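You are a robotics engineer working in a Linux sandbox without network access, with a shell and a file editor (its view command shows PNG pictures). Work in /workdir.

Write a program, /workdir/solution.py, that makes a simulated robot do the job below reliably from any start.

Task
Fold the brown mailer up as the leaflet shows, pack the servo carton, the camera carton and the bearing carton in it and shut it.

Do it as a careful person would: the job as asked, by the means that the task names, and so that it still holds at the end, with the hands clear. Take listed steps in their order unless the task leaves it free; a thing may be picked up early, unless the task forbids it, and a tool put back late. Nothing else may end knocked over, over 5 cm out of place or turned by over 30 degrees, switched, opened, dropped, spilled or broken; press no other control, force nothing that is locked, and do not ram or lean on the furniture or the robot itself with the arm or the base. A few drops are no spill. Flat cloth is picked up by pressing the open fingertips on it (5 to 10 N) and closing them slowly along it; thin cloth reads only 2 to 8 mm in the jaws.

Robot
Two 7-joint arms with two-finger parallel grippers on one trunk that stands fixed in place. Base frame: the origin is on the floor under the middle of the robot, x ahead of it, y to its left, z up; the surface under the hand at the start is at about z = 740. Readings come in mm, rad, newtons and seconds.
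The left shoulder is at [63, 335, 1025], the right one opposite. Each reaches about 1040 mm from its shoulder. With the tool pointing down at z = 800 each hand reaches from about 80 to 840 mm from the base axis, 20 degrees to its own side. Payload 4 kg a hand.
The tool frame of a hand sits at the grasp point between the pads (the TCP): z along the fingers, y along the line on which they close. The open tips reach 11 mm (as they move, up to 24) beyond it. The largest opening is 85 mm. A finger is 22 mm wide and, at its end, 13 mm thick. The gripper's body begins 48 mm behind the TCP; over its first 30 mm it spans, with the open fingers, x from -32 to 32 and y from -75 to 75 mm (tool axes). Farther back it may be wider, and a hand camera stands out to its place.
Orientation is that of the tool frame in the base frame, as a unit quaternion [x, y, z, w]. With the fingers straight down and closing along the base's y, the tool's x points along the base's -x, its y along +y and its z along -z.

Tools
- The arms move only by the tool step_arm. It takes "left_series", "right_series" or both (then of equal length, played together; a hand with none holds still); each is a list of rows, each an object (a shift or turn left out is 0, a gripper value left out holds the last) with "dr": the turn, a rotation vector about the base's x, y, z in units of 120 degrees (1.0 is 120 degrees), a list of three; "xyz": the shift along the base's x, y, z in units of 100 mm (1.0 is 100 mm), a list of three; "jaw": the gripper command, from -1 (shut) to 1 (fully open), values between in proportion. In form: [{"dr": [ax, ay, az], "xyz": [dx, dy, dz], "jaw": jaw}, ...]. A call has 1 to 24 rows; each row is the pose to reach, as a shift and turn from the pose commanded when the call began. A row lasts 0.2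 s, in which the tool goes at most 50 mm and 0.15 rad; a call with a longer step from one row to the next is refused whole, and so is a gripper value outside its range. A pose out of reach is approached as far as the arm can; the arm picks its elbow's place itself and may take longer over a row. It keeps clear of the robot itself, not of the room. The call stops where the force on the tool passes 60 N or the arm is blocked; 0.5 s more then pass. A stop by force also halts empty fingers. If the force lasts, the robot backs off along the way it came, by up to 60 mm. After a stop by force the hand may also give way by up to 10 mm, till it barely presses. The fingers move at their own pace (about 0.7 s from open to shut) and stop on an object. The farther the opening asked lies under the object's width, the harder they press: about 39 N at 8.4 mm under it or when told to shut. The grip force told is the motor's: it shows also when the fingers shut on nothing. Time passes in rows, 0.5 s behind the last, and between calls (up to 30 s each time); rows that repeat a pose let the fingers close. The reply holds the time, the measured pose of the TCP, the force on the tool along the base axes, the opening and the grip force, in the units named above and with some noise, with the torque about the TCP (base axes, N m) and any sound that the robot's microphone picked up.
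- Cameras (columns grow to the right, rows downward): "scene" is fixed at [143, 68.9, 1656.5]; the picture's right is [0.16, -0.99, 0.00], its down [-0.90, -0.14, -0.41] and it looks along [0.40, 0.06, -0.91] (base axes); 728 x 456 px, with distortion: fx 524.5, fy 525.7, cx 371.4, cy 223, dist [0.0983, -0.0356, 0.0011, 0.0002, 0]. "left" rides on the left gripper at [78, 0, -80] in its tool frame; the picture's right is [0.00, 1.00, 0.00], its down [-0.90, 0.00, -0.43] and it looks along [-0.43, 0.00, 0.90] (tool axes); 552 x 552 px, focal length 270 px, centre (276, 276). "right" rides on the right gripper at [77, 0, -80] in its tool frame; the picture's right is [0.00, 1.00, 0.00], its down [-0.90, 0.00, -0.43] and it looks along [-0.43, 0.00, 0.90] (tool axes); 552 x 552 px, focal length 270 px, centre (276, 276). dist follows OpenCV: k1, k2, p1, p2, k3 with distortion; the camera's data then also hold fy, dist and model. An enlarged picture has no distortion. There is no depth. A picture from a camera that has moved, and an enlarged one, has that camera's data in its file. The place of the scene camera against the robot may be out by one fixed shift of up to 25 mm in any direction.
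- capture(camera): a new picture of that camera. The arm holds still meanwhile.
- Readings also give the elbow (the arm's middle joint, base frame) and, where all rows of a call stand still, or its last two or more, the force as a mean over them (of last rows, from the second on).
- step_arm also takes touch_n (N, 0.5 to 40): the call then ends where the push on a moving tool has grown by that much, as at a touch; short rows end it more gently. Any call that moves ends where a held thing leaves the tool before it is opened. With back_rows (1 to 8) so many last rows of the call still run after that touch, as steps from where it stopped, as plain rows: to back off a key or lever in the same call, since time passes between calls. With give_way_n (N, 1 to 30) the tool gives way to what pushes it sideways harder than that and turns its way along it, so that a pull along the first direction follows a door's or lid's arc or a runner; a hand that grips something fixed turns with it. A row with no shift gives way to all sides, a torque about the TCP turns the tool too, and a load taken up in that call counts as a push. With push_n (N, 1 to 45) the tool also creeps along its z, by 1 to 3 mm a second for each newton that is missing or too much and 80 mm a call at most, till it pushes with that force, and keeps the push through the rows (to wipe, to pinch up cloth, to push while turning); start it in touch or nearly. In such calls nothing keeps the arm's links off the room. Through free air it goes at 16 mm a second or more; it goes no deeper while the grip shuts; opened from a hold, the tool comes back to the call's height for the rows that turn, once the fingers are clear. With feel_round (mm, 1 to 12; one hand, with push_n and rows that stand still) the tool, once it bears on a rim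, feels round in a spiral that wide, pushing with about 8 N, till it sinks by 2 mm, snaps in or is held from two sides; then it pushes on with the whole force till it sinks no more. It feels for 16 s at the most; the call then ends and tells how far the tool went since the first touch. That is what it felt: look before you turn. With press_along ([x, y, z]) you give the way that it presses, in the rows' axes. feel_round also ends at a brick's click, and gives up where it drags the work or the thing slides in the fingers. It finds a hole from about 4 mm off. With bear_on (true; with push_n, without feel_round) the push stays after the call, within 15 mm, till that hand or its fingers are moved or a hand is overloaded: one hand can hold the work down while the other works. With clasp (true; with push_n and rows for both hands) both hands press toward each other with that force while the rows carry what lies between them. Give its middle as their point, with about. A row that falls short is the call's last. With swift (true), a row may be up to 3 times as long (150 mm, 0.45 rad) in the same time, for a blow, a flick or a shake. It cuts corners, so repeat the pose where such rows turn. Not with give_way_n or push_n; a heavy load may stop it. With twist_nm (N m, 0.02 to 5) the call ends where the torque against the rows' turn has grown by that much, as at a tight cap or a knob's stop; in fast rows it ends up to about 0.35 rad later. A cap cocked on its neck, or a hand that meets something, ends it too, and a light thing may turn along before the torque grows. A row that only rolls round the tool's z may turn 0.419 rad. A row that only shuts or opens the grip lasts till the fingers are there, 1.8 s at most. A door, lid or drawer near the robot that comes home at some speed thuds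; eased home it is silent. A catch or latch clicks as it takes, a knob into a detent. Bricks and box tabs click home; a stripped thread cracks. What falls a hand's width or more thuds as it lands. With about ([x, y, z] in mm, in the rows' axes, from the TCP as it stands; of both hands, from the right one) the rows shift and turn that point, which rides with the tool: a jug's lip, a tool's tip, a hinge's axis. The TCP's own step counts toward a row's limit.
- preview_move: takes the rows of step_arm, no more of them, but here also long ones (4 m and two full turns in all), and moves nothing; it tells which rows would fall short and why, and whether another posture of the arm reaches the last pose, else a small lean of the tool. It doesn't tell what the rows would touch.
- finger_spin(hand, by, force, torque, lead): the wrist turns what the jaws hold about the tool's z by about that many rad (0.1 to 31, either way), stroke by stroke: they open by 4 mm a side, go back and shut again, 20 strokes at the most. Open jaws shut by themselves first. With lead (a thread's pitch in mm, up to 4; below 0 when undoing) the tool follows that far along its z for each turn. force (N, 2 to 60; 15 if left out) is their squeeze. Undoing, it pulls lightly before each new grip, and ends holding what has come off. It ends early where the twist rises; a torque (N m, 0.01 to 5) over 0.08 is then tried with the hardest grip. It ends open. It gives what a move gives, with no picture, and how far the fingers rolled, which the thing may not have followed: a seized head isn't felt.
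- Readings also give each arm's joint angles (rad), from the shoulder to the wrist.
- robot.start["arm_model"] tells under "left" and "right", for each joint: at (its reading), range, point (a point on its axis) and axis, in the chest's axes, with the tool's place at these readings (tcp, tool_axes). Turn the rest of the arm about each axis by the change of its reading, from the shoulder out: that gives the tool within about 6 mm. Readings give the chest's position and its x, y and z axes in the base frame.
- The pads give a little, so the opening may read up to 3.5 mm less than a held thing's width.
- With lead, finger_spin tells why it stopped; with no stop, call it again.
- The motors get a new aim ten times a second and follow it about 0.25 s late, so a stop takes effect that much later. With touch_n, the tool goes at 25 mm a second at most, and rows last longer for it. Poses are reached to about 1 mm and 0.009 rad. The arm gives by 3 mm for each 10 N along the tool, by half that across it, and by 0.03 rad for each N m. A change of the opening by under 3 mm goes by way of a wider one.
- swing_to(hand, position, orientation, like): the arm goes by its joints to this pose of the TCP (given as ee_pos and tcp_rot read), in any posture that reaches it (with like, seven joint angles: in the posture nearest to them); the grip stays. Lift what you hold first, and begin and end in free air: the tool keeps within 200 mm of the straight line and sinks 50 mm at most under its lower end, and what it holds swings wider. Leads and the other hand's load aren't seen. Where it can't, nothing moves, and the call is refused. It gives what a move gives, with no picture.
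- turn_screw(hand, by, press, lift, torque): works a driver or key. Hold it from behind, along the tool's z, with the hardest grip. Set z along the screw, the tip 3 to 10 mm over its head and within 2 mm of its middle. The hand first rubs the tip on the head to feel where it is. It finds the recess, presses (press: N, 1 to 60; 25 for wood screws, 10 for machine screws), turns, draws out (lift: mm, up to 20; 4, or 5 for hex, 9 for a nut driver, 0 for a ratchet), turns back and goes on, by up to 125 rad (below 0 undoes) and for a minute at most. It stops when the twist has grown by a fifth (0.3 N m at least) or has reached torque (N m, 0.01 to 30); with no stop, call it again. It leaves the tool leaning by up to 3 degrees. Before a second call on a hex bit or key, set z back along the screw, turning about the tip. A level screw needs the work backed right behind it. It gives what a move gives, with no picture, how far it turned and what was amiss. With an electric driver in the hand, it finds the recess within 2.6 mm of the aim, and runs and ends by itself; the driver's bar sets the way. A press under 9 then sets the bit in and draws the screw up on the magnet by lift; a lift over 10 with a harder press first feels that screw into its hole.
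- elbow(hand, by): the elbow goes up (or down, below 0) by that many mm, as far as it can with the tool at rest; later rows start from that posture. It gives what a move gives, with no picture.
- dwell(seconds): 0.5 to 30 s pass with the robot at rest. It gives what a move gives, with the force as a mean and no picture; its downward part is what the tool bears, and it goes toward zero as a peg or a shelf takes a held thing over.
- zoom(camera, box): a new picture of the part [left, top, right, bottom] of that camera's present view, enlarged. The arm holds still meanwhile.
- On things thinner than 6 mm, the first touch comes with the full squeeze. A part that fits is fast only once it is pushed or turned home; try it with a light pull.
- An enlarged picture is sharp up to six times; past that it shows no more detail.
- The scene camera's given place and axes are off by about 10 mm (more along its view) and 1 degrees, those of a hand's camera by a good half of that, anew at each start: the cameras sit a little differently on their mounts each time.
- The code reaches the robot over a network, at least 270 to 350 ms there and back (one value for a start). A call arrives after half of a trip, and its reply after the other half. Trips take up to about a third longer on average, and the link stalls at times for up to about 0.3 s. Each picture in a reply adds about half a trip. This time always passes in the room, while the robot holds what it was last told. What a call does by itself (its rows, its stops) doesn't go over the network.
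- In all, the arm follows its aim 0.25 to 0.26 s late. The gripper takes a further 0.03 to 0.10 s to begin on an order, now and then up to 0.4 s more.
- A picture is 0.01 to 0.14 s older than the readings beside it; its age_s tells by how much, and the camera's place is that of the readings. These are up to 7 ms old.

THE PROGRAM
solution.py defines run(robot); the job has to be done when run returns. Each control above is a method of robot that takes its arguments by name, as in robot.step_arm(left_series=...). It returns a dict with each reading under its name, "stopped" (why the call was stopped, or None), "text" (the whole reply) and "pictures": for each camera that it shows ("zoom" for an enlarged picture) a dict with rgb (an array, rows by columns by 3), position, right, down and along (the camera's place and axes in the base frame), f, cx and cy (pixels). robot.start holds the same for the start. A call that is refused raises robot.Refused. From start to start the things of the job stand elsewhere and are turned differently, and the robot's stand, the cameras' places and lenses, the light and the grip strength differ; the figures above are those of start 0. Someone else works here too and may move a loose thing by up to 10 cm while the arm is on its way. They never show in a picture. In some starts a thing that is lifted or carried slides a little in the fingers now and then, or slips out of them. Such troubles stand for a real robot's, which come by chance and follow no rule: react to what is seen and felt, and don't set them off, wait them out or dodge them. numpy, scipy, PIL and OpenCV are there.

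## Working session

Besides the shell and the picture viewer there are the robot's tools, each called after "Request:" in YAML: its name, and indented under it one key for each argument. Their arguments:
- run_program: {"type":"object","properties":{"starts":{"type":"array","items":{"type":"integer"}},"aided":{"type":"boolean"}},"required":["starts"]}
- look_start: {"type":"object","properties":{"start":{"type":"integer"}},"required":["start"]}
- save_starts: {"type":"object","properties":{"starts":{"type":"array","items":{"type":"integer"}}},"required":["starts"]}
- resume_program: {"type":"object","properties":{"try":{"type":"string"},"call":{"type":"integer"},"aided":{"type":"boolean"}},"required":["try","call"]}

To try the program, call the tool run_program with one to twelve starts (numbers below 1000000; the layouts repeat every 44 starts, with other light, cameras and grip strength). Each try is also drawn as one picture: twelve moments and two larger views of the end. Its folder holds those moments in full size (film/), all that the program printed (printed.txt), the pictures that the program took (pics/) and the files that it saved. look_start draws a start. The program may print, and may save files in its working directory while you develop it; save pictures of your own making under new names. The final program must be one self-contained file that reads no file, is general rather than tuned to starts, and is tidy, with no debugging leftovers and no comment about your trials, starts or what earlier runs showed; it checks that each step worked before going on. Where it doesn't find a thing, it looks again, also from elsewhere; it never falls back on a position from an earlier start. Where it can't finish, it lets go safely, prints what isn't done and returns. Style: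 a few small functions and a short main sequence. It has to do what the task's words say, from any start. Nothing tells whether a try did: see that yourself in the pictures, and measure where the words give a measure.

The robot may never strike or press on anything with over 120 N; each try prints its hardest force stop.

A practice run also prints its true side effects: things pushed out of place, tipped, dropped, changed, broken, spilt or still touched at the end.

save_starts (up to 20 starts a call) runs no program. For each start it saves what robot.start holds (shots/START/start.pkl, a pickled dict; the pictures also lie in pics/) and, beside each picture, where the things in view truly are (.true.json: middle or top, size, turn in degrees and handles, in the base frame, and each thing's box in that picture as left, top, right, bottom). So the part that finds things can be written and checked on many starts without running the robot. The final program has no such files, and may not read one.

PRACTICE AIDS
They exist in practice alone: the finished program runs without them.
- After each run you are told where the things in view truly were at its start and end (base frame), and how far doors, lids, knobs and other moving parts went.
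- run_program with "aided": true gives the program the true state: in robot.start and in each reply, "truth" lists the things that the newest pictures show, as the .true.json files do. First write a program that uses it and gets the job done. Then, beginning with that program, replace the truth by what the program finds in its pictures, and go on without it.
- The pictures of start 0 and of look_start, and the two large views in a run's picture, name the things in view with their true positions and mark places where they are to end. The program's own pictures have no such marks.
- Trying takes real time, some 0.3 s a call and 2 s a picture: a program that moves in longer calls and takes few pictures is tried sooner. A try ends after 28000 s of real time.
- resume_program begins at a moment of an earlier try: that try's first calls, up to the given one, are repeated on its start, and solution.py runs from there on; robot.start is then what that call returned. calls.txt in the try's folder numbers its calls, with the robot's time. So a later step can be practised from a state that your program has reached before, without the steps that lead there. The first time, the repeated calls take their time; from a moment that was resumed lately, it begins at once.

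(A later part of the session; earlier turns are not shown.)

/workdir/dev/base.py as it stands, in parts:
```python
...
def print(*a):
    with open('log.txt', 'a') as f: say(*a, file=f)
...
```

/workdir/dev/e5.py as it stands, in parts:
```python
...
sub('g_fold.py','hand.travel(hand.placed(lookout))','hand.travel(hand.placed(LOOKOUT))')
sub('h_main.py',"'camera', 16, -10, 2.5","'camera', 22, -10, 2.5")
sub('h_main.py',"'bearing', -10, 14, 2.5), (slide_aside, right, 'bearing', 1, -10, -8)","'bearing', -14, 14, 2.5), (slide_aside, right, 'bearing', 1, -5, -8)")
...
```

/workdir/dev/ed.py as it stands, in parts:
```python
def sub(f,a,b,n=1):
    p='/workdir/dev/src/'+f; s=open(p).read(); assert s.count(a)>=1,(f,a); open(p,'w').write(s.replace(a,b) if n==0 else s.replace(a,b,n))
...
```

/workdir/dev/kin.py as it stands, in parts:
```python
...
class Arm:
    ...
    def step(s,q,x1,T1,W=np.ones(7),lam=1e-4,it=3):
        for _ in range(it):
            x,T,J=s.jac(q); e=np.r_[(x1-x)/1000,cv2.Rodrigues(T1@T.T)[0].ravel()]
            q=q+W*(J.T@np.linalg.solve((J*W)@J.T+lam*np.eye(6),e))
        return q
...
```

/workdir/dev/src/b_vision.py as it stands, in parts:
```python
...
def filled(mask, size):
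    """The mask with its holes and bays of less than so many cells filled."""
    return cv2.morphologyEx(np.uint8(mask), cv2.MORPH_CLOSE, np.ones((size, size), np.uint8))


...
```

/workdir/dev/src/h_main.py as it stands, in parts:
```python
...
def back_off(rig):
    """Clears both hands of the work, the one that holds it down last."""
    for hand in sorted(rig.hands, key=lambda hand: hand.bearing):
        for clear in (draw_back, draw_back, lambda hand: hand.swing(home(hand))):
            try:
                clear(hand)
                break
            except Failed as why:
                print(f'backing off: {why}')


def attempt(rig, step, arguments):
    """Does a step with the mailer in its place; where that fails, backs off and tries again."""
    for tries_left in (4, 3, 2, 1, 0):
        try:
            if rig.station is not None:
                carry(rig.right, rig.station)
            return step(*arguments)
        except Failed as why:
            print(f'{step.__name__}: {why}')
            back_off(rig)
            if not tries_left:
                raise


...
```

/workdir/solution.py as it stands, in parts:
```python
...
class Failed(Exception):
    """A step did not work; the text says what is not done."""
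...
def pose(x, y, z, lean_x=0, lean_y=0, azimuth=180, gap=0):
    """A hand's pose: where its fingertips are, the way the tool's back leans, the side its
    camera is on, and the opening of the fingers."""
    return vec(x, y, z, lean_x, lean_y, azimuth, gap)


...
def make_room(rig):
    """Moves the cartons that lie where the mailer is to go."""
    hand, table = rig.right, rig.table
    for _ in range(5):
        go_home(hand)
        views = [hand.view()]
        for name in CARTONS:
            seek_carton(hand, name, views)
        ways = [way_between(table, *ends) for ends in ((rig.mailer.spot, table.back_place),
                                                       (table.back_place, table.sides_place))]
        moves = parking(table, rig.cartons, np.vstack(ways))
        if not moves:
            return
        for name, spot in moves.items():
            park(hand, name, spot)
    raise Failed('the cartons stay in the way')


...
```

```bash
cd /workdir; for d in $(ls -d runs/074* | sort -V); do echo "== $d"; W=170 dev/L $(basename $d) 16 | awk '/STEP 21/{exit} {print}' | grep -E "STEP|PULL|LOWER|FAILED|STOP|HEARD|SHORT|carton" | awk '/carton/ && !/\[-?[0-9]?[0-9]\.?[0-9]* -?[0-9]?[0-9]\.?[0-9]* +[0-9]+\. *\]|\[-?[0-9]?[0-9]\.[0-9]*, +-?[0-9]?[0-9]\.[0-9]*,/ {next} {print}'; done
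```

```text
== runs/074_start1
#334 STEP 16 put_in right servo -12 2.5
#361 carton servo [486.5 95. 12. ] err [0.5 0. 0. ] [15.3, -14.5, 13. ]), 0)
#361 STEP 17 slide_aside right servo -1
#363 carton servo [487. 94.5 12. ] err [1. -0.5 0. ] [15.3, -14.5, 13. ]), 0)
#373 FAILED the mailer has been moved [-20 247 141] F[0 0 0] [58 7 249] F[0 0 0] 
#394 carton servo [485.5 87.5 14.2] err [0.5 -0.5 0.2] [15.3, -19.6, 13. ]), 0)
#403 carton servo [493. 60.5 12.8] err [0. -1.5 0.8] [17.7, -46.7, 13. ]), 0)
#403 STEP 18 put_in right camera 36 16.5 -15
#408 carton camera [364.5 -218.5 45. ] err [0.5 -1.5 0. ] [-166.5, -292.8, 8. ]), 0)
#410 carton camera [363.5 -218. 45. ] err [-0.5 -1. 0. ] [-166.5, -292.8, 8. ]), 0)
#430 carton camera [471.5 146.5 15.8] err [0.5 2.5 1.8] [13.2, 38.1, 10. ]), 0)
#430 STEP 19 slide_aside right camera 1
#432 carton camera [471. 146. 14.2] err [0. 2. 0.2] [13.2, 38.1, 10. ]), 0)
#432 STEP 20 put_in right bearing -2 19.5
#459 carton bearing [485. 93. 13.5] err [3. -13. 0.5] [14.9, -2.1, 10. ]), 0)
== runs/074_start5
#380 STEP 16 put_in right servo -12 2.5
#407 carton servo [508. 184. 7.5] err [-1. -1. -0.5] [15.3, -13.3, 13. ]), 0)
#407 STEP 17 slide_aside right servo -1
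#409 carton servo [508.5 184.5 7.5] err [-0.5 -0.5 -0.5] [15.3, -13.3, 13. ]), 0)
#419 carton servo [512.5 149. 7.5] err [-1.5 -1. -0.5] [15.4, -48.6, 13. ]), 0)
#419 STEP 18 put_in right camera 36 16.5 -15
#443 carton camera [501. 231.5 9.8] err [0. -0.5 -0.2] [13.9, 34.4, 10. ]), 0)
#443 STEP 19 slide_aside right camera 1
#445 carton camera [501. 231.5 9.8] err [0. -0.5 -0.2] [13.9, 34.4, 10. ]), 0)
#454 carton camera [499.5 239.5 7.5] err [0.5 -0.5 -0.5] [13.1, 42.6, 10. ]), 0)
#454 STEP 20 put_in right bearing -2 19.5
#480 carton bearing [507.5 190.5 16.5] err [0.5 -5.5 9.5] [14.9, -2.1, 10. ]), 0)
== runs/074_start6
#366 STEP 16 put_in right servo -12 2.5
#394 carton servo [507. 183.5 8.2] err [-2. 0.5 0.2] [16.3, -13.4, 13. ]), 0)
#394 STEP 17 slide_aside right servo -1
#396 carton servo [507.5 183.5 8.2] err [-1.5 0.5 0.2] [16.3, -13.4, 13. ]), 0)
#405 carton servo [509.5 148.5 8.2] err [-1.5 -0.5 0.2] [13.5, -47.3, 13. ]), 0)
#405 STEP 18 put_in right camera 36 16.5 -15
#408 carton camera [375. -57.5 27. ] err [-2. -1.5 0. ] [-147.7, -231.7, 8. ]), 0)
#431 carton camera [496.5 232. 9. ] err [-1.5 1. 0. ] [12.1, 35.7, 10. ]), 0)
#431 STEP 19 slide_aside right camera 1
#433 carton camera [497. 232.5 9.8] err [-1. 1.5 0.8] [12.1, 35.7, 10. ]), 0)
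#443 carton camera [496. 239.5 8.2] err [-1. 1.5 0.2] [12.1, 42.7, 10. ]), 0)
#443 STEP 20 put_in right bearing -2 19.5
#469 carton bearing [503. 197.5 22.5] err [-2. 6.5 14.5] [13.4, -4.9, 10. ]), 0)
== runs/074_start11
#350 STEP 16 put_in right servo -12 2.5
#355 carton servo [551. -186.5 18. ] err [1. -0.5 0. ] [14.3, -341.4, 10. ]), 0)
#377 carton servo [482.5 136. 12. ] err [0.5 0. 0. ] [14.8, -12.3, 13. ]), 0)
#377 STEP 17 slide_aside right servo -1
#379 carton servo [482.5 136.5 12. ] err [0.5 0.5 0. ] [14.8, -12.3, 13. ]), 0)
#389 carton servo [491.5 101. 12. ] err [1.5 -1. 0. ] [15.5, -47.3, 13. ]), 0)
#389 STEP 18 put_in right camera 36 16.5 -15
#420 carton camera [473.5 185.5 14.2] err [1.5 0.5 0.2] [15.2, 37.7, 10. ]), 0)
#420 STEP 19 slide_aside right camera 1
#422 carton camera [473. 185.5 13.5] err [1. 0.5 -0.5] [15.2, 37.7, 10. ]), 0)
#432 carton camera [472. 193. 12.] err [1. 1. 0.] [15.6, 44.7, 10. ]), 0)
#432 STEP 20 put_in right bearing -2 19.5
#456 carton bearing [480.5 148.5 10.5] err [0.5 -0.5 -0.5] [15.5, 0.8, 10. ]), 0)
== runs/074_start14
#374 STEP 16 put_in right servo -12 2.5
#401 carton servo [506. 185.5 8.2] err [0. 0.5 -0.8] [12.4, -11.1, 13. ]), 0)
#401 STEP 17 slide_aside right servo -1
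#403 carton servo [506. 185.5 9. ] err [0. 0.5 0. ] [12.4, -11.1, 13. ]), 0)
#413 carton servo [510. 149.5 8.2] err [0. -0.5 -0.8] [10.9, -46.3, 13. ]), 0)
#413 STEP 18 put_in right camera 36 16.5 -15
#437 carton camera [503. 234.5 9.8] err [1. 1.5 -0.2] [16., 37., 10.]), 0)
#437 STEP 19 slide_aside right camera 1
#439 carton camera [503. 234.5 9.8] err [1. 1.5 -0.2] [16., 37., 10.]), 0)
#448 STEP 20 put_in right bearing -2 19.5
== runs/074_start16
#355 STEP 16 put_in right servo -12 2.5
#383 carton servo [478. 103. 14.2] err [0. 2. 0.2] [10.4, -11.9, 13. ]), 0)
#383 STEP 17 slide_aside right servo -1
#385 carton servo [478. 103. 14.2] err [0. 2. 0.2] [10.4, -11.9, 13. ]), 0)
#394 carton servo [486. 70. 14.2] err [0. 1. -0.8] [10.5, -44.9, 13. ]), 0)
#394 STEP 18 put_in right camera 36 16.5 -15
#419 carton camera [470.5 154.5 14.2] err [1.5 3.5 -0.8] [13.8, 38.8, 10. ]), 0)
#419 STEP 19 slide_aside right camera 1
#421 carton camera [470. 154. 15.] err [1. 3. 0.] [13.8, 38.8, 10. ]), 0)
#431 STEP 20 put_in right bearing -2 19.5
#457 carton bearing [477.5 117.5 14.2] err [-0.5 4.5 0.2] [13.3, -0.2, 10. ]), 0)
== runs/074_start23
#361 STEP 16 put_in right servo -12 2.5
#388 carton servo [481. 137. 12.8] err [-1. 3. -0.2] [13.6, -12.4, 13. ]), 0)
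#388 STEP 17 slide_aside right servo -1
#390 carton servo [481. 137. 12.8] err [-1. 3. -0.2] [13.6, -12.4, 13. ]), 0)
#400 carton servo [490. 105. 13.5] err [-1. 2. 0.5] [15.4, -44.6, 13. ]), 0)
#400 STEP 18 put_in right camera 36 16.5 -15
#405 carton camera [319. -124. 24.] err [-1. 1. 0.] [-202.5, -228.3, 8. ]), 0)
#424 carton camera [470.5 186.5 13.5] err [-0.5 2.5 -0.5] [14.1, 38.8, 10. ]), 0)
#424 STEP 19 slide_aside right camera 1
#426 carton camera [470.5 186.5 14.2] err [-0.5 2.5 0.2] [14.1, 38.8, 10. ]), 0)
#435 carton camera [469. 193. 13.5] err [0. 3. 0.5] [13.5, 45.1, 10. ]), 0)
#435 STEP 20 put_in right bearing -2 19.5
#459 carton bearing [478.5 146.5 11.2] err [-1.5 1.5 -0.8] [14.1, -1.2, 10. ]), 0)
== runs/074_start29
#348 STEP 16 put_in right servo -12 2.5
#375 carton servo [486. 134. 11.2] err [2. 0. 0.2] [15.4, -10.1, 13. ]), 0)
#375 STEP 17 slide_aside right servo -1
#377 carton servo [485.5 133.5 11.2] err [1.5 -0.5 0.2] [15.4, -10.1, 13. ]), 0)
#387 STEP 18 put_in right camera 36 16.5 -15
#412 carton camera [475.5 182. 11.2] err [2.5 1. -0.8] [13.7, 39.1, 10. ]), 0)
#412 STEP 19 slide_aside right camera 1
#414 carton camera [475.5 182. 12. ] err [2.5 1. 0. ] [13.7, 39.1, 10. ]), 0)
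#424 carton camera [474. 188.5 9.8] err [2. 1.5 -1.2] [13.9, 45.2, 10. ]), 0)
#424 STEP 20 put_in right bearing -2 19.5
#428 carton bearing [715. -181. 63.] err [1. 0. 0.] [181.2, -362.2, 8. ]), 0)
#430 carton bearing [714.5 -181.5 63. ] err [0.5 -0.5 0. ] [181.2, -362.2, 8. ]), 0)
#454 carton bearing [484.5 129. 12. ] err [4.5 -12. 1. ] [13. , -1.5, 10. ]), 0)
== runs/074_start33
#362 STEP 16 put_in right servo -12 2.5
#390 carton servo [508.5 182. 9.8] err [-0.5 0. 0.8] [15.2, -14.2, 13. ]), 0)
#390 STEP 17 slide_aside right servo -1
#392 carton servo [508.5 182. 9. ] err [-0.5 0. 0. ] [15.2, -14.2, 13. ]), 0)
#401 carton servo [513.5 149. 9. ] err [-0.5 -1. 0. ] [15.7, -46.6, 13. ]), 0)
#401 STEP 18 put_in right camera 36 16.5 -15
#427 carton camera [499. 234.5 9. ] err [-1. 0.5 0. ] [13.5, 38.5, 10. ]), 0)
#427 STEP 19 slide_aside right camera 1
#429 carton camera [497.5 234.5 11.2] err [-2.5 0.5 2.2] [13.5, 38.5, 10. ]), 0)
#439 carton camera [498. 238. 8.2] err [-1. 1. 0.2] [12.9, 41.6, 10. ]), 0)
#439 STEP 20 put_in right bearing -2 19.5
#465 carton bearing [505. 183.5 9. ] err [2. -11.5 1. ] [9.8, -2.4, 10. ]), 0)
== runs/074_start38
#371 STEP 16 put_in right servo -12 2.5
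#398 carton servo [486.5 129.5 12.8] err [-0.5 -0.5 0.8] [14.1, -14.5, 13. ]), 0)
#398 STEP 17 slide_aside right servo -1
#400 carton servo [487. 129.5 12.8] err [0. -0.5 0.8] [14.1, -14.5, 13. ]), 0)
#411 carton servo [496. 97. 12.8] err [1. -1. -0.2] [16.1, -44.3, 13. ]), 0)
#411 STEP 18 put_in right camera 36 16.5 -15
#414 carton camera [716. -136. 3.] err [0. -1. 1.] [183.9, -318.2, 8. ]), 0)
#436 carton camera [478. 177. 12.8] err [0. 1. -0.2] [15.9, 36.5, 10. ]), 0)
#436 STEP 19 slide_aside right camera 1
#438 carton camera [478.5 177. 12.8] err [0.5 1. -0.2] [15.9, 36.5, 10. ]), 0)
#448 carton camera [476.5 184.5 12. ] err [0.5 0.5 0. ] [15.6, 44.7, 10. ]), 0)
#448 STEP 20 put_in right bearing -2 19.5
#452 carton bearing [608.5 -132.5 96. ] err [-0.5 -1.5 0. ] [80.2, -291. , 8. ]), 0)
#454 carton bearing [608.5 -132.5 96. ] err [-0.5 -1.5 0. ] [80.2, -291. , 8. ]), 0)
#474 carton bearing [488.5 126.5 12. ] err [2.5 -11.5 0. ] [15.9, -2.3, 10. ]), 0)
```

```bash
cd /workdir; W=110 dev/lg 074 'HEARD|FAILED|STOP|SHORT' | grep -v '^$' | head -80; awk 'length>120{print FILENAME": "FNR": "length}' dev/src/*.py
```

```text
== 074_start1
#293 HEARD heard: click
#328 HEARD heard: click
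#373 FAILED the mailer has been moved [-20 247 141] F[0 0 0] [ 58   7 249] F[0 0 0] [-59.  56. -95. 118.  54. 
== 074_start5
#339 HEARD heard: click
#374 HEARD heard: click
== 074_start6
#324 HEARD heard: click
#360 HEARD heard: click
== 074_start11
#307 HEARD heard: click
#344 HEARD heard: click
== 074_start14
#334 HEARD heard: click
#368 HEARD heard: click
== 074_start16
#315 HEARD heard: click
#349 HEARD heard: click
== 074_start23
#321 HEARD heard: click
#355 HEARD heard: click
== 074_start29
#308 HEARD heard: click
#342 HEARD heard: click
== 074_start33
#321 HEARD heard: click
#356 HEARD heard: click
== 074_start38
#133 STOP stopped in row 3 (right hand): the force on the tool passed its limit at 60 N (the readings are from
#326 HEARD heard: click
#365 HEARD heard: click
00:24
dev/src/b_vision.py: 228: 124
dev/src/d_plan.py: 88: 121
```

View /workdir/runs/074_start1/film.png

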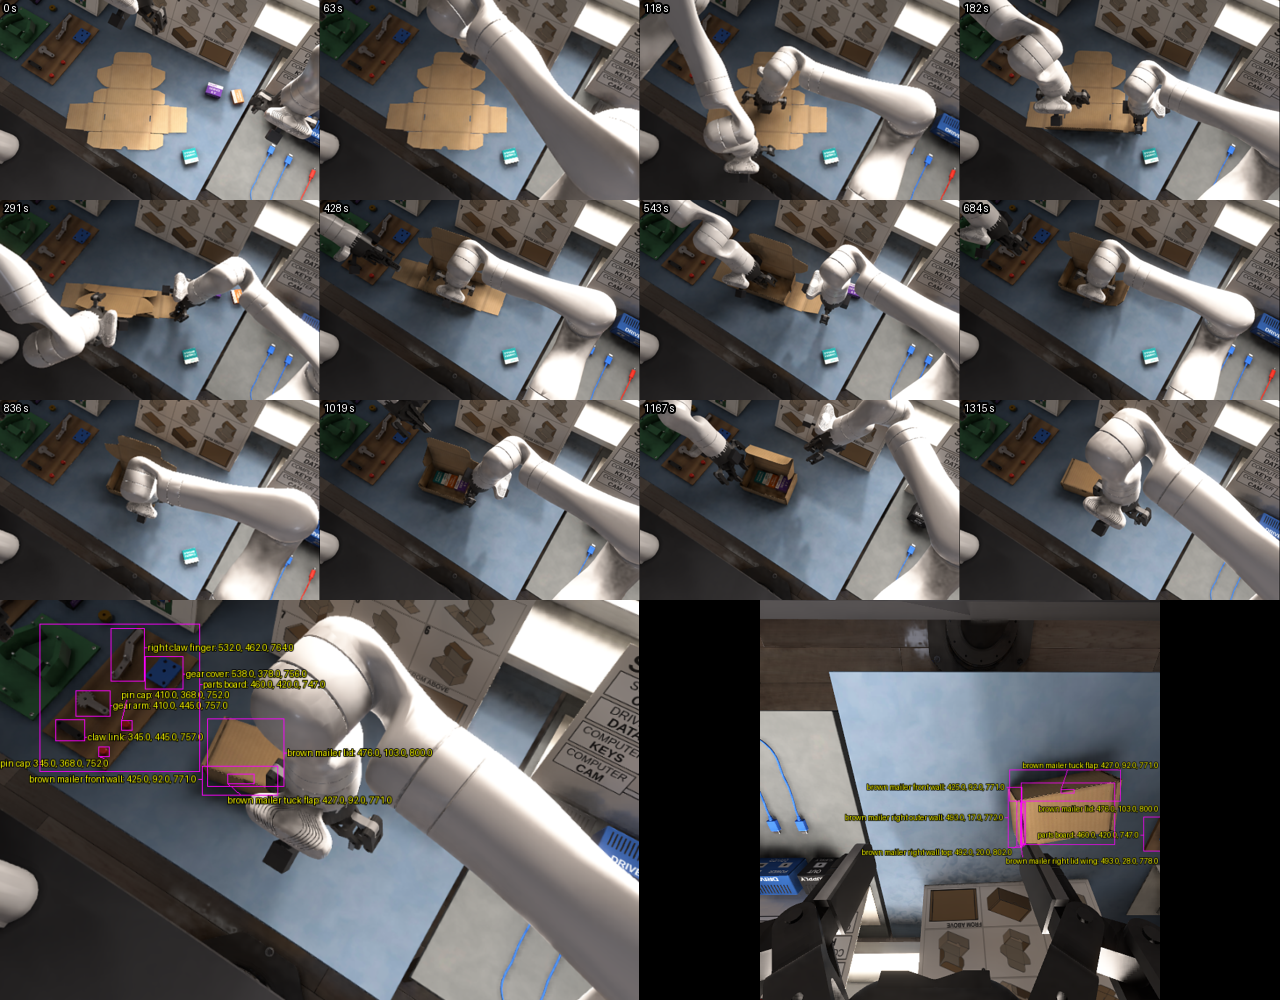

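```bash
cd /workdir; awk '/STEP 17/{f=1} /STEP 18/{f=0} f' runs/074_start1/log.txt | cut -c1-170; dev/J 074_start1 362 374 | cut -c1-200; for d in runs/074*; do echo $d $(awk '/STEP 16/{f=1} /STEP 21/{f=0} f' $d/log.txt | grep ' fit' | sed -E 's/.*d [0-9.]+ \[ *([-0-9.]+) +([-0-9.]+) +([-0-9.]+) *\].*/\2/' | tr '\n' ' '); done
```

```text
#361 STEP 17 slide_aside right servo -1 t=797 00:17:08
#363   fit 1 m 1.20 d 0.6 [467.9 104.5  12.1] err [-0.1 -1.5  0.1] 
#363   carton servo [487.   94.5  12. ] err [ 1.  -0.5  0. ] ('in', array([ 15.3, -14.5,  13. ]), 0)
#373   fit 1 m 1.23 d 0.6 [475.7  77.3  12. ] err [-0.3 -0.7  0. ] 
#373 FAILED the mailer has been moved [-20 247 141] F[0 0 0] [ 58   7 249] F[0 0 0] [-59.  56. -95. 118.  54.  70. 112.] [  4.  68. -95.  60.  58.  85. 124.]
#384   fit 1 m 1.92 d 0.4 [475.2  76.3  12. ] err [-0.8 -1.7 -0. ] 
#391   fit 1 m 1.60 d 0.4 [465.9 103.5  12.1] err [-0.1 -0.5  0.1] 
#394   fit 1 m 1.15 d 0.6 [465.8 102.6  12.2] err [-0.2 -1.4  0.2] 
#394   carton servo [485.5  87.5  14.2] err [ 0.5 -0.5  0.2] ('in', array([ 15.3, -19.6,  13. ]), 0)
#403   fit 1 m 1.20 d 0.6 [465.9 102.5  12.3] err [-0.1 -1.5  0.3] 
#403   carton servo [493.   60.5  12.8] err [ 0.  -1.5  0.8] ('in', array([ 17.7, -46.7,  13. ]), 0)
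#362 | [-18 218 141] F[0 2 0] | [60 -20 249] F[-1 0 0] 
#364 | [-18 219 141] F[0 0 1] | [-13 -1 240] F[0 1 0] 
#365 | swing | [-18 219 141] F[1 0 0] | [-15 0 240] F[0 0 0] 
#366 | [-18 219 141] F[0 0 0] | [-14 1 102] F[0 0 0] 
#367 | [-18 219 141] F[1 1 0] | [17 27 40] F[0 0 0] 
#368 | [-18 219 141] F[0 0 0] | [16 26 8] F[0 0 0] 
#369 | [-18 219 141] F[0 0 -1] | [17 -13 8] F[0 -1 0] 
#370 | [-18 219 141] F[0 1 1] | [-17 0 102] F[0 0 -1] 
#371 | [-18 219 141] F[0 0 0] | [-14 1 249] F[0 0 -1] 
#372 | [-18 219 141] F[0 0 0] | [60 -21 249] F[0 0 0] 
#374 | [-20 247 141] F[0 0 0] | [58 7 249] F[0 0 0] 
runs/074_start1 104.8 104.8 104.5 77.3 76.3 103.5 102.6 102.5 103.5 102.6 102.5 103.3 104.3
runs/074_start11 143.7 143.6 143.8 143.6 144.1 143.7 143.6 143.6 143.8 143.5
runs/074_start14 194. 194.3 194.3 194.1 194.7 194.1 194. 194. 194.2 194.3
runs/074_start16 111.3 111.1 111. 111.2 111.9 111.1 111.1 111.2 111.9 111.1
runs/074_start23 144.1 144.8 144.8 144.9 144.6 144.8 144.8 144.9 144.3 144.9
runs/074_start29 140.6 140.2 140.1 139.8 140. 139.9 139.8 140.1 140.5 140.
runs/074_start33 193.6 193.3 193.3 193.3 193.7 193.6 193.1 193.5 193.5 195.1
runs/074_start38 139.7 140. 139.9 136.3 136.3 136.1 136.2 136.1 136.2 136.2
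runs/074_start5 194.9 195.3 195.3 195.4 195.4 195.2 195.2 195.3 195.2 195.2
runs/074_start6 192.4 193. 192.8 192.8 192.8 192.7 193. 192.9 192.2 192.9
```

```bash
cd /workdir/dev; cp -r src src_074; PYTHONPATH=. python3 - <<'E'
from ed import *
import inspect; print(inspect.getsource(sub))
E
sed -n 228,229p src/b_vision.py; sed -n 88p src/d_plan.py
```

```text
def sub(f,a,b,n=1):
    p='/workdir/dev/src/'+f; s=open(p).read(); assert s.count(a)>=1,(f,a); open(p,'w').write(s.replace(a,b) if n==0 else s.replace(a,b,n))

    return np.float32(np.select([dark, filled(colours[name], 5) > 0, other, label, card & (contrast < .15), bright & ~card],
                                [-.01, 1, -1, .5, -1, .5], -.1))
        lifting = [(pose(x, -30 * s, z), pose(30, -27 * s, 0, 4, 18 * s)) for x, z in ((-130, 0), (-130, 90), (-70, 50))]
```

```bash
cd /workdir/dev; PYTHONPATH=. python3 - <<'E'
from ed import *
sub('b_vision.py','''    return np.float32(np.select([dark, filled(colours[name], 5) > 0, other, label, card & (contrast < .15), bright & ~card],
                                [-.01, 1, -1, .5, -1, .5], -.1))''','''    classes = [dark, filled(colours[name], 5) > 0, other, label, card & (contrast < .15), bright & ~card]
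    return np.float32(np.select(classes, [-.01, 1, -1, .5, -1, .5], -.1))''')
sub('d_plan.py','''        lifting = [(pose(x, -30 * s, z), pose(30, -27 * s, 0, 4, 18 * s)) for x, z in ((-130, 0), (-130, 90), (-70, 50))]''',
'''        on_floor = pose(30, -27 * s, 0, 4, 18 * s)
        lifting = [(pose(x, -30 * s, z), on_floor) for x, z in ((-130, 0), (-130, 90), (-70, 50))]''')
sub('h_main.py','''        except Failed as why:
            print(f'{step.__name__}: {why}')
            back_off(rig)
            if not tries_left:
                raise
''','''        except (Failed, ValueError, cv2.error) as why:
            print(f'{step.__name__}: {why}')
            back_off(rig)
    raise Failed(step.__name__)
''')
sub('h_main.py','for tries_left in (4, 3, 2, 1, 0):','for _ in range(5):')
E
cd ..; dev/mk final; python3 -m pyflakes solution.py 2>&1 | head; awk 'length>120' solution.py; cp solution.py dev/final_075.py
```

```text
1543 lines 00:26
python3.13: No module named pyflakes
```

Request:
run_program:
  starts: [100,101,103,105,106,107,108,109,110,112,113,114]

```text
start 100: the program ran to its end; ended at 1327 s after 615 calls; force stops 0; side effects: none; picture: runs/075_start100/film.png
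truly, at the start (base frame, mm): brown mailer middle [393.0, 94.0, 741.0], turned -91.0 degrees; servo carton middle [287.0, -80.0, 750.0], turned 57.0 degrees; brown mailer inside top [397.0, 94.0, 742.0], turned -91.0 degrees; camera carton middle [632.0, -47.0, 748.0], turned 150.0 degrees; bearing carton middle [492.0, -105.0, 748.0], turned -174.0 degrees; blue plug middle [479.0, -285.0, 745.0], turned -90.0 degrees; brown mailer left back ear middle [475.0, 199.0, 741.0], turned to 0.0 degrees (shut 90.0, open 0.0); brown mailer left wall top middle [397.0, 245.0, 741.0], turned to -0.0 degrees (shut 90.0, open 0.0); brown mailer left inner wall middle [397.0, 277.0, 741.0], turned to -0.0 degrees (shut 90.0, open 0.0); blue plug middle [479.0, -345.0, 745.0], turned -90.0 degrees; brown mailer left outer wall middle [396.0, 212.0, 741.0], turned to -0.0 degrees (shut 90.0, open 0.0); brown mailer left lid wing middle [557.0, 190.0, 741.0], turned to 0.0 degrees (shut 90.0, open 0.0); blue lead middle [371.0, -315.0, 742.0]; brown mailer right inner wall middle [389.0, -88.0, 741.0], turned to -0.0 degrees (shut 90.0, open 0.0); brown mailer back wall middle [475.0, 93.0, 741.0], turned to -0.0 degrees (shut 90.0, open 0.0); brown mailer left front ear middle [316.0, 203.0, 741.0], turned to -0.0 degrees (shut 90.0, open 0.0)
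truly, at the end (base frame, mm): brown mailer middle [496.0, 191.0, 741.0], turned -82.0 degrees; pin cap middle [360.0, 518.0, 752.0], turned 90.0 degrees; pin cap middle [295.0, 518.0, 752.0], turned 90.0 degrees; gear arm middle [360.0, 595.0, 757.0], turned -90.0 degrees; gear cover middle [488.0, 528.0, 756.0], turned -90.0 degrees; parts board middle [410.0, 570.0, 747.0], turned -90.0 degrees; claw link middle [295.0, 595.0, 757.0], turned -90.0 degrees; brown mailer left wall top middle [484.0, 274.0, 802.0], turned to 88.1 degrees (shut 90.0, open 0.0); right claw finger middle [482.0, 612.0, 764.0], turned -90.0 degrees; brown mailer right wall top middle [508.0, 107.0, 802.0], turned to 85.1 degrees (shut 90.0, open 0.0); brown mailer left front ear middle [455.0, 270.0, 770.0], turned to 89.4 degrees (shut 90.0, open 0.0); brown mailer left outer wall middle [483.0, 277.0, 772.0], turned to 89.5 degrees (shut 90.0, open 0.0); brown mailer left inner wall middle [484.0, 271.0, 772.0], turned to 91.2 degrees (shut 90.0, open 0.0); brown mailer right front ear middle [479.0, 103.0, 770.0], turned to 89.4 degrees (shut 90.0, open 0.0); blue plug middle [479.0, -285.0, 745.0], turned -90.0 degrees; brown mailer right outer wall middle [508.0, 104.0, 772.0], turned to 89.6 degrees (shut 90.0, open 0.0)
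truly, parts that move: brown mailer left back ear turns from 90 (shut) to 0 (open) degrees: 0 at the start, -0.9 to 146.7 on the way, 91.1 at the end; brown mailer left wall top turns from 90 (shut) to 0 (open) degrees: -0 at the start, -2.9 to 89.2 on the way, 88.1 at the end; brown mailer left inner wall turns from 90 (shut) to 0 (open) degrees: -0 at the start, -0 to 127.5 on the way, 91.2 at the end; brown mailer left outer wall turns from 90 (shut) to 0 (open) degrees: -0 at the start, -0.1 to 90.5 on the way, 89.5 at the end; brown mailer left lid wing turns from 90 (shut) to 0 (open) degrees: 0 at the start, 0 to 162.2 on the way, 89.4 at the end; brown mailer right inner wall turns from 90 (shut) to 0 (open) degrees: -0 at the start, -0 to 127.4 on the way, 94.2 at the end; brown mailer back wall turns from 90 (shut) to 0 (open) degrees: -0 at the start, -0.1 to 141.9 on the way, 91.2 at the end; brown mailer left front ear turns from 90 (shut) to 0 (open) degrees: -0 at the start, -11 to 149.7 on the way, 89.4 at the end
The mailer is folded, packed and shut.

start 101: the program ran to its end; ended at 1295 s after 608 calls; force stops 0; side effects: none; picture: runs/075_start101/film.png
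truly, at the start (base frame, mm): brown mailer middle [377.0, 102.0, 741.0], turned -96.0 degrees; servo carton middle [315.0, -152.0, 750.0], turned -42.0 degrees; brown mailer inside top [381.0, 102.0, 742.0], turned -96.0 degrees; camera carton middle [420.0, -191.0, 748.0], turned 140.0 degrees; bearing carton middle [536.0, -194.0, 748.0], turned 143.0 degrees; brown mailer left back ear middle [467.0, 200.0, 741.0], turned to 0.0 degrees (shut 90.0, open 0.0); brown mailer left lid wing middle [548.0, 185.0, 741.0], turned to 0.0 degrees (shut 90.0, open 0.0); brown mailer left outer wall middle [389.0, 219.0, 741.0], turned to -0.0 degrees (shut 90.0, open 0.0); brown mailer back wall middle [458.0, 94.0, 741.0], turned to -0.0 degrees (shut 90.0, open 0.0); brown mailer left wall top middle [392.0, 252.0, 741.0], turned to -0.0 degrees (shut 90.0, open 0.0); brown mailer lid middle [538.0, 86.0, 741.0], turned to -0.0 degrees (shut 90.0, open 0.0); blue plug middle [529.0, -385.0, 745.0], turned -90.0 degrees; brown mailer left inner wall middle [395.0, 284.0, 741.0], turned to -0.0 degrees (shut 90.0, open 0.0); brown mailer tuck flap middle [614.0, 78.0, 741.0], turned to -0.0 degrees (shut 90.0, open 0.0); blue lead middle [421.0, -415.0, 742.0]; blue plug middle [529.0, -445.0, 745.0], turned -90.0 degrees
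truly, at the end (base frame, mm): brown mailer middle [473.0, 142.0, 741.0], turned -79.0 degrees; claw link middle [345.0, 495.0, 757.0], turned -90.0 degrees; gear arm middle [410.0, 495.0, 757.0], turned -90.0 degrees; pin cap middle [345.0, 418.0, 752.0], turned 90.0 degrees; pin cap middle [410.0, 418.0, 752.0], turned 90.0 degrees; brown mailer right wall top middle [489.0, 59.0, 802.0], turned to 84.8 degrees (shut 90.0, open 0.0); parts board middle [460.0, 470.0, 747.0], turned -90.0 degrees; brown mailer right front ear middle [461.0, 54.0, 770.0], turned to 89.5 degrees (shut 90.0, open 0.0); right claw finger middle [532.0, 512.0, 764.0], turned -90.0 degrees; brown mailer right lid wing middle [489.0, 67.0, 779.0], turned to 91.0 degrees (shut 90.0, open 0.0); brown mailer right outer wall middle [489.0, 56.0, 772.0], turned to 89.6 degrees (shut 90.0, open 0.0); brown mailer right inner wall middle [488.0, 62.0, 773.0], turned to 94.5 degrees (shut 90.0, open 0.0); gear cover middle [538.0, 428.0, 756.0], turned -90.0 degrees; brown mailer left wall top middle [457.0, 225.0, 802.0], turned to 82.7 degrees (shut 90.0, open 0.0); brown mailer lid middle [474.0, 142.0, 801.0], turned to 91.2 degrees (shut 90.0, open 0.0); brown mailer tuck flap middle [425.0, 133.0, 773.0], turned to 88.4 degrees (shut 90.0, open 0.0)
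truly, parts that move: brown mailer left back ear turns from 90 (shut) to 0 (open) degrees: 0 at the start, -1.4 to 149 on the way, 89.4 at the end; brown mailer left lid wing turns from 90 (shut) to 0 (open) degrees: 0 at the start, 0 to 165.4 on the way, 91.2 at the end; brown mailer left outer wall turns from 90 (shut) to 0 (open) degrees: -0 at the start, -0.1 to 90.6 on the way, 89.6 at the end; brown mailer back wall turns from 90 (shut) to 0 (open) degrees: -0 at the start, -0.1 to 92.2 on the way, 89.6 at the end; brown mailer left wall top turns from 90 (shut) to 0 (open) degrees: -0 at the start, -3.5 to 86.6 on the way, 82.7 at the end; brown mailer lid turns from 90 (shut) to 0 (open) degrees: -0 at the start, -0.2 to 91.3 on the way, 91.2 at the end; brown mailer left inner wall turns from 90 (shut) to 0 (open) degrees: -0 at the start, -0 to 126 on the way, 96.5 at the end; brown mailer tuck flap turns from 90 (shut) to 0 (open) degrees: -0 at the start, -36.2 to 115.1 on the way, 88.4 at the end
put_in: the bearing carton is not in the fingers
The mailer is folded, packed and shut.

start 103: the program ran to its end; ended at 1357 s after 603 calls; force stops 0; side effects: none; picture: runs/075_start103/film.png
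truly, at the start (base frame, mm): brown mailer middle [545.0, 145.0, 741.0], turned -24.0 degrees; servo carton middle [550.0, -118.0, 750.0], turned -84.0 degrees; brown mailer inside top [546.0, 149.0, 742.0], turned -24.0 degrees; camera carton middle [618.0, -88.0, 748.0], turned -5.0 degrees; bearing carton middle [673.0, -157.0, 748.0], turned -165.0 degrees; brown mailer left back ear middle [480.0, 262.0, 741.0], turned to 0.0 degrees (shut 90.0, open 0.0); brown mailer left outer wall middle [437.0, 194.0, 741.0], turned to -0.0 degrees (shut 90.0, open 0.0); brown mailer back wall middle [578.0, 220.0, 741.0], turned to -0.0 degrees (shut 90.0, open 0.0); brown mailer left wall top middle [407.0, 207.0, 741.0], turned to -0.0 degrees (shut 90.0, open 0.0); brown mailer left lid wing middle [521.0, 334.0, 741.0], turned to 0.0 degrees (shut 90.0, open 0.0); brown mailer left inner wall middle [378.0, 221.0, 741.0], turned to -0.0 degrees (shut 90.0, open 0.0); brown mailer left front ear middle [414.0, 117.0, 741.0], turned to -0.0 degrees (shut 90.0, open 0.0); brown mailer lid middle [611.0, 293.0, 741.0], turned to -0.0 degrees (shut 90.0, open 0.0); brown mailer front wall middle [511.0, 71.0, 741.0], turned to 0.0 degrees (shut 90.0, open 0.0); blue plug middle [578.0, -335.0, 745.0], turned -90.0 degrees; brown mailer right back ear middle [675.0, 174.0, 741.0], turned to 0.0 degrees (shut 90.0, open 0.0)
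truly, at the end (base frame, mm): brown mailer middle [472.0, 143.0, 741.0], turned -78.0 degrees; pin cap middle [395.0, 468.0, 752.0], turned 90.0 degrees; claw link middle [395.0, 545.0, 757.0], turned -90.0 degrees; pin cap middle [460.0, 468.0, 752.0], turned 90.0 degrees; gear arm middle [460.0, 545.0, 757.0], turned -90.0 degrees; brown mailer right wall top middle [489.0, 60.0, 802.0], turned to 84.8 degrees (shut 90.0, open 0.0); brown mailer right front ear middle [462.0, 54.0, 769.0], turned to 89.5 degrees (shut 90.0, open 0.0); parts board middle [510.0, 520.0, 747.0], turned -90.0 degrees; brown mailer right outer wall middle [490.0, 57.0, 772.0], turned to 89.6 degrees (shut 90.0, open 0.0); brown mailer right inner wall middle [489.0, 63.0, 773.0], turned to 94.5 degrees (shut 90.0, open 0.0); brown mailer right lid wing middle [492.0, 69.0, 778.0], turned to 90.9 degrees (shut 90.0, open 0.0); brown mailer left wall top middle [454.0, 225.0, 802.0], turned to 85.0 degrees (shut 90.0, open 0.0); gear cover middle [588.0, 478.0, 756.0], turned -90.0 degrees; brown mailer front wall middle [422.0, 132.0, 771.0], turned to 91.2 degrees (shut 90.0, open 0.0); brown mailer lid middle [476.0, 144.0, 800.0], turned to 95.0 degrees (shut 90.0, open 0.0); brown mailer tuck flap middle [426.0, 133.0, 772.0], turned to 84.3 degrees (shut 90.0, open 0.0)
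truly, parts that move: brown mailer left back ear turns from 90 (shut) to 0 (open) degrees: 0 at the start, -1 to 150.6 on the way, 89.4 at the end; brown mailer left outer wall turns from 90 (shut) to 0 (open) degrees: -0 at the start, -0.1 to 90.6 on the way, 89.6 at the end; brown mailer back wall turns from 90 (shut) to 0 (open) degrees: -0 at the start, -0.1 to 92.4 on the way, 86.9 at the end; brown mailer left wall top turns from 90 (shut) to 0 (open) degrees: -0 at the start, -3.1 to 89.2 on the way, 85 at the end; brown mailer left lid wing turns from 90 (shut) to 0 (open) degrees: 0 at the start, 0 to 163.7 on the way, 90 at the end; brown mailer left inner wall turns from 90 (shut) to 0 (open) degrees: -0 at the start, -0 to 128.7 on the way, 94.3 at the end; brown mailer left front ear turns from 90 (shut) to 0 (open) degrees: -0 at the start, -11.2 to 151.6 on the way, 89.5 at the end; brown mailer lid turns from 90 (shut) to 0 (open) degrees: -0 at the start, -1 to 97.7 on the way, 95 at the end
The mailer is folded, packed and shut.

start 105: the program ran to its end; ended at 1300 s after 612 calls; force stops 0; side effects: none; picture: runs/075_start105/film.png
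truly, at the start (base frame, mm): brown mailer middle [463.0, 261.0, 741.0], turned -83.0 degrees; servo carton middle [377.0, -72.0, 750.0], turned 135.0 degrees; brown mailer inside top [467.0, 261.0, 742.0], turned -83.0 degrees; camera carton middle [499.0, -35.0, 748.0], turned 110.0 degrees; bearing carton middle [393.0, 57.0, 748.0], turned -73.0 degrees; brown mailer left back ear middle [530.0, 376.0, 741.0], turned to 0.0 degrees (shut 90.0, open 0.0); brown mailer left outer wall middle [450.0, 378.0, 741.0], turned to -0.0 degrees (shut 90.0, open 0.0); blue plug middle [579.0, -285.0, 745.0], turned -90.0 degrees; brown mailer back wall middle [544.0, 270.0, 741.0], turned to -0.0 degrees (shut 90.0, open 0.0); brown mailer left wall top middle [446.0, 410.0, 741.0], turned to -0.0 degrees (shut 90.0, open 0.0); brown mailer left inner wall middle [442.0, 442.0, 741.0], turned to -0.0 degrees (shut 90.0, open 0.0); brown mailer left lid wing middle [613.0, 378.0, 741.0], turned to 0.0 degrees (shut 90.0, open 0.0); brown mailer left front ear middle [371.0, 358.0, 741.0], turned to -0.0 degrees (shut 90.0, open 0.0); blue lead middle [471.0, -315.0, 742.0]; brown mailer right inner wall middle [484.0, 79.0, 741.0], turned to -0.0 degrees (shut 90.0, open 0.0); brown mailer lid middle [624.0, 279.0, 741.0], turned to -0.0 degrees (shut 90.0, open 0.0)
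truly, at the end (base frame, mm): brown mailer middle [500.0, 195.0, 741.0], turned -84.0 degrees; pin cap middle [395.0, 518.0, 752.0], turned 90.0 degrees; pin cap middle [460.0, 518.0, 752.0], turned 90.0 degrees; claw link middle [395.0, 595.0, 757.0], turned -90.0 degrees; gear arm middle [460.0, 595.0, 757.0], turned -90.0 degrees; brown mailer left wall top middle [491.0, 279.0, 802.0], turned to 80.8 degrees (shut 90.0, open 0.0); parts board middle [510.0, 570.0, 747.0], turned -90.0 degrees; brown mailer right wall top middle [510.0, 111.0, 802.0], turned to 83.2 degrees (shut 90.0, open 0.0); brown mailer left front ear middle [463.0, 275.0, 770.0], turned to 89.5 degrees (shut 90.0, open 0.0); brown mailer left outer wall middle [490.0, 281.0, 772.0], turned to 89.6 degrees (shut 90.0, open 0.0); brown mailer left lid wing middle [494.0, 271.0, 778.0], turned to 90.9 degrees (shut 90.0, open 0.0); brown mailer left inner wall middle [491.0, 275.0, 773.0], turned to 98.4 degrees (shut 90.0, open 0.0); brown mailer right front ear middle [482.0, 108.0, 770.0], turned to 89.5 degrees (shut 90.0, open 0.0); gear cover middle [588.0, 528.0, 756.0], turned -90.0 degrees; brown mailer right outer wall middle [510.0, 108.0, 772.0], turned to 89.6 degrees (shut 90.0, open 0.0); brown mailer right lid wing middle [511.0, 119.0, 778.0], turned to 92.7 degrees (shut 90.0, open 0.0)
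truly, parts that move: brown mailer left back ear turns from 90 (shut) to 0 (open) degrees: 0 at the start, -1 to 141.6 on the way, 89.4 at the end; brown mailer left outer wall turns from 90 (shut) to 0 (open) degrees: -0 at the start, -0.1 to 90.7 on the way, 89.6 at the end; brown mailer back wall turns from 90 (shut) to 0 (open) degrees: -0 at the start, -0.1 to 91.3 on the way, 89.4 at the end; brown mailer left wall top turns from 90 (shut) to 0 (open) degrees: -0 at the start, -2.8 to 83.8 on the way, 80.8 at the end; brown mailer left inner wall turns from 90 (shut) to 0 (open) degrees: -0 at the start, -0 to 126.2 on the way, 98.4 at the end; brown mailer left lid wing turns from 90 (shut) to 0 (open) degrees: 0 at the start, 0 to 166 on the way, 90.9 at the end; brown mailer left front ear turns from 90 (shut) to 0 (open) degrees: -0 at the start, -10.7 to 148.1 on the way, 89.5 at the end; brown mailer right inner wall turns from 90 (shut) to 0 (open) degrees: -0 at the start, -0 to 128.5 on the way, 96.1 at the end
The mailer is folded, packed and shut.

start 106: the program ran to its end; ended at 1426 s after 637 calls; force stops 0; side effects: none; picture: runs/075_start106/film.png
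truly, at the start (base frame, mm): brown mailer middle [473.0, 155.0, 741.0], turned -91.0 degrees; servo carton middle [605.0, -86.0, 750.0], turned 161.0 degrees; brown mailer inside top [477.0, 155.0, 742.0], turned -91.0 degrees; camera carton middle [455.0, -183.0, 748.0], turned -177.0 degrees; bearing carton middle [551.0, -212.0, 748.0], turned 114.0 degrees; brown mailer right inner wall middle [470.0, -27.0, 741.0], turned to -0.0 degrees (shut 90.0, open 0.0); brown mailer left outer wall middle [475.0, 273.0, 741.0], turned to -0.0 degrees (shut 90.0, open 0.0); brown mailer right wall top middle [470.0, 5.0, 741.0], turned to -0.0 degrees (shut 90.0, open 0.0); brown mailer left back ear middle [554.0, 261.0, 741.0], turned to 0.0 degrees (shut 90.0, open 0.0); brown mailer left wall top middle [475.0, 306.0, 741.0], turned to -0.0 degrees (shut 90.0, open 0.0); brown mailer left front ear middle [394.0, 263.0, 741.0], turned to -0.0 degrees (shut 90.0, open 0.0); brown mailer back wall middle [554.0, 154.0, 741.0], turned to -0.0 degrees (shut 90.0, open 0.0); brown mailer left inner wall middle [476.0, 338.0, 741.0], turned to -0.0 degrees (shut 90.0, open 0.0); brown mailer right outer wall middle [471.0, 38.0, 741.0], turned to -0.0 degrees (shut 90.0, open 0.0); blue plug middle [579.0, -385.0, 745.0], turned -90.0 degrees; brown mailer front wall middle [391.0, 157.0, 741.0], turned to 0.0 degrees (shut 90.0, open 0.0)
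truly, at the end (base frame, mm): brown mailer middle [482.0, 143.0, 741.0], turned -83.0 degrees; claw link middle [395.0, 495.0, 757.0], turned -90.0 degrees; pin cap middle [395.0, 418.0, 752.0], turned 90.0 degrees; gear arm middle [460.0, 495.0, 757.0], turned -90.0 degrees; pin cap middle [460.0, 418.0, 752.0], turned 90.0 degrees; brown mailer right wall top middle [493.0, 59.0, 802.0], turned to 85.4 degrees (shut 90.0, open 0.0); brown mailer right front ear middle [464.0, 55.0, 770.0], turned to 89.4 degrees (shut 90.0, open 0.0); parts board middle [510.0, 470.0, 747.0], turned -90.0 degrees; brown mailer right lid wing middle [492.0, 66.0, 778.0], turned to 91.0 degrees (shut 90.0, open 0.0); brown mailer right outer wall middle [493.0, 56.0, 772.0], turned to 89.6 degrees (shut 90.0, open 0.0); brown mailer right inner wall middle [492.0, 62.0, 773.0], turned to 93.9 degrees (shut 90.0, open 0.0); brown mailer left wall top middle [471.0, 226.0, 802.0], turned to 83.5 degrees (shut 90.0, open 0.0); right claw finger middle [582.0, 512.0, 764.0], turned -90.0 degrees; brown mailer lid middle [482.0, 143.0, 801.0], turned to 90.0 degrees (shut 90.0, open 0.0); gear cover middle [588.0, 428.0, 756.0], turned -90.0 degrees; brown mailer tuck flap middle [433.0, 136.0, 773.0], turned to 89.6 degrees (shut 90.0, open 0.0)
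truly, parts that move: brown mailer right inner wall turns from 90 (shut) to 0 (open) degrees: -0 at the start, -0 to 127.2 on the way, 93.9 at the end; brown mailer left outer wall turns from 90 (shut) to 0 (open) degrees: -0 at the start, -0 to 90.5 on the way, 89.6 at the end; brown mailer right wall top turns from 90 (shut) to 0 (open) degrees: -0 at the start, -3.2 to 88.5 on the way, 85.4 at the end; brown mailer left back ear turns from 90 (shut) to 0 (open) degrees: 0 at the start, -1 to 146.7 on the way, 89.4 at the end; brown mailer left wall top turns from 90 (shut) to 0 (open) degrees: -0 at the start, -3.4 to 87.2 on the way, 83.5 at the end; brown mailer left front ear turns from 90 (shut) to 0 (open) degrees: -0 at the start, -3.9 to 150.9 on the way, 89.4 at the end; brown mailer back wall turns from 90 (shut) to 0 (open) degrees: -0 at the start, -0.1 to 92.4 on the way, 91.2 at the end; brown mailer left inner wall turns from 90 (shut) to 0 (open) degrees: -0 at the start, -0 to 126.6 on the way, 95.8 at the end
fold_wing: the left wing crease stands at 59 degrees
The mailer is folded, packed and shut.

start 107: the program ran to its end; ended at 1268 s after 603 calls; force stops 0; side effects: none; picture: runs/075_start107/film.png
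truly, at the start (base frame, mm): brown mailer middle [354.0, 90.0, 741.0], turned -100.0 degrees; servo carton middle [397.0, -186.0, 750.0], turned -77.0 degrees; brown mailer inside top [358.0, 89.0, 742.0], turned -100.0 degrees; camera carton middle [445.0, -92.0, 748.0], turned -118.0 degrees; bearing carton middle [601.0, -111.0, 748.0], turned -147.0 degrees; brown mailer left lid wing middle [532.0, 159.0, 741.0], turned to 0.0 degrees (shut 90.0, open 0.0); brown mailer left back ear middle [452.0, 181.0, 741.0], turned to 0.0 degrees (shut 90.0, open 0.0); brown mailer lid middle [513.0, 61.0, 741.0], turned to -0.0 degrees (shut 90.0, open 0.0); brown mailer left outer wall middle [376.0, 206.0, 741.0], turned to -0.0 degrees (shut 90.0, open 0.0); brown mailer left wall top middle [382.0, 238.0, 741.0], turned to -0.0 degrees (shut 90.0, open 0.0); brown mailer back wall middle [435.0, 75.0, 741.0], turned to -0.0 degrees (shut 90.0, open 0.0); brown mailer left inner wall middle [387.0, 270.0, 741.0], turned to -0.0 degrees (shut 90.0, open 0.0); leaflet middle [752.0, 168.0, 873.0], turned -93.0 degrees; brown mailer tuck flap middle [589.0, 47.0, 741.0], turned to -0.0 degrees (shut 90.0, open 0.0); brown mailer right lid wing middle [496.0, -37.0, 741.0], turned to 0.0 degrees (shut 90.0, open 0.0); blue plug middle [479.0, -385.0, 745.0], turned -90.0 degrees
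truly, at the end (base frame, mm): brown mailer middle [472.0, 143.0, 741.0], turned -77.0 degrees; pin cap middle [360.0, 418.0, 752.0], turned 90.0 degrees; parts board middle [410.0, 470.0, 747.0], turned -90.0 degrees; brown mailer right wall top middle [490.0, 61.0, 802.0], turned to 87.1 degrees (shut 90.0, open 0.0); gear cover middle [488.0, 428.0, 756.0], turned -90.0 degrees; brown mailer right outer wall middle [491.0, 58.0, 772.0], turned to 89.6 degrees (shut 90.0, open 0.0); brown mailer right lid wing middle [490.0, 69.0, 778.0], turned to 90.7 degrees (shut 90.0, open 0.0); brown mailer right inner wall middle [489.0, 64.0, 773.0], turned to 92.2 degrees (shut 90.0, open 0.0); brown mailer left wall top middle [454.0, 226.0, 802.0], turned to 85.2 degrees (shut 90.0, open 0.0); brown mailer lid middle [473.0, 144.0, 800.0], turned to 91.7 degrees (shut 90.0, open 0.0); brown mailer front wall middle [422.0, 132.0, 771.0], turned to 90.3 degrees (shut 90.0, open 0.0); brown mailer tuck flap middle [424.0, 133.0, 772.0], turned to 87.9 degrees (shut 90.0, open 0.0); brown mailer left outer wall middle [453.0, 229.0, 772.0], turned to 89.6 degrees (shut 90.0, open 0.0); brown mailer left inner wall middle [454.0, 223.0, 773.0], turned to 94.1 degrees (shut 90.0, open 0.0); brown mailer left lid wing middle [457.0, 218.0, 778.0], turned to 92.6 degrees (shut 90.0, open 0.0); brown mailer back wall middle [522.0, 155.0, 772.0], turned to 90.1 degrees (shut 90.0, open 0.0)
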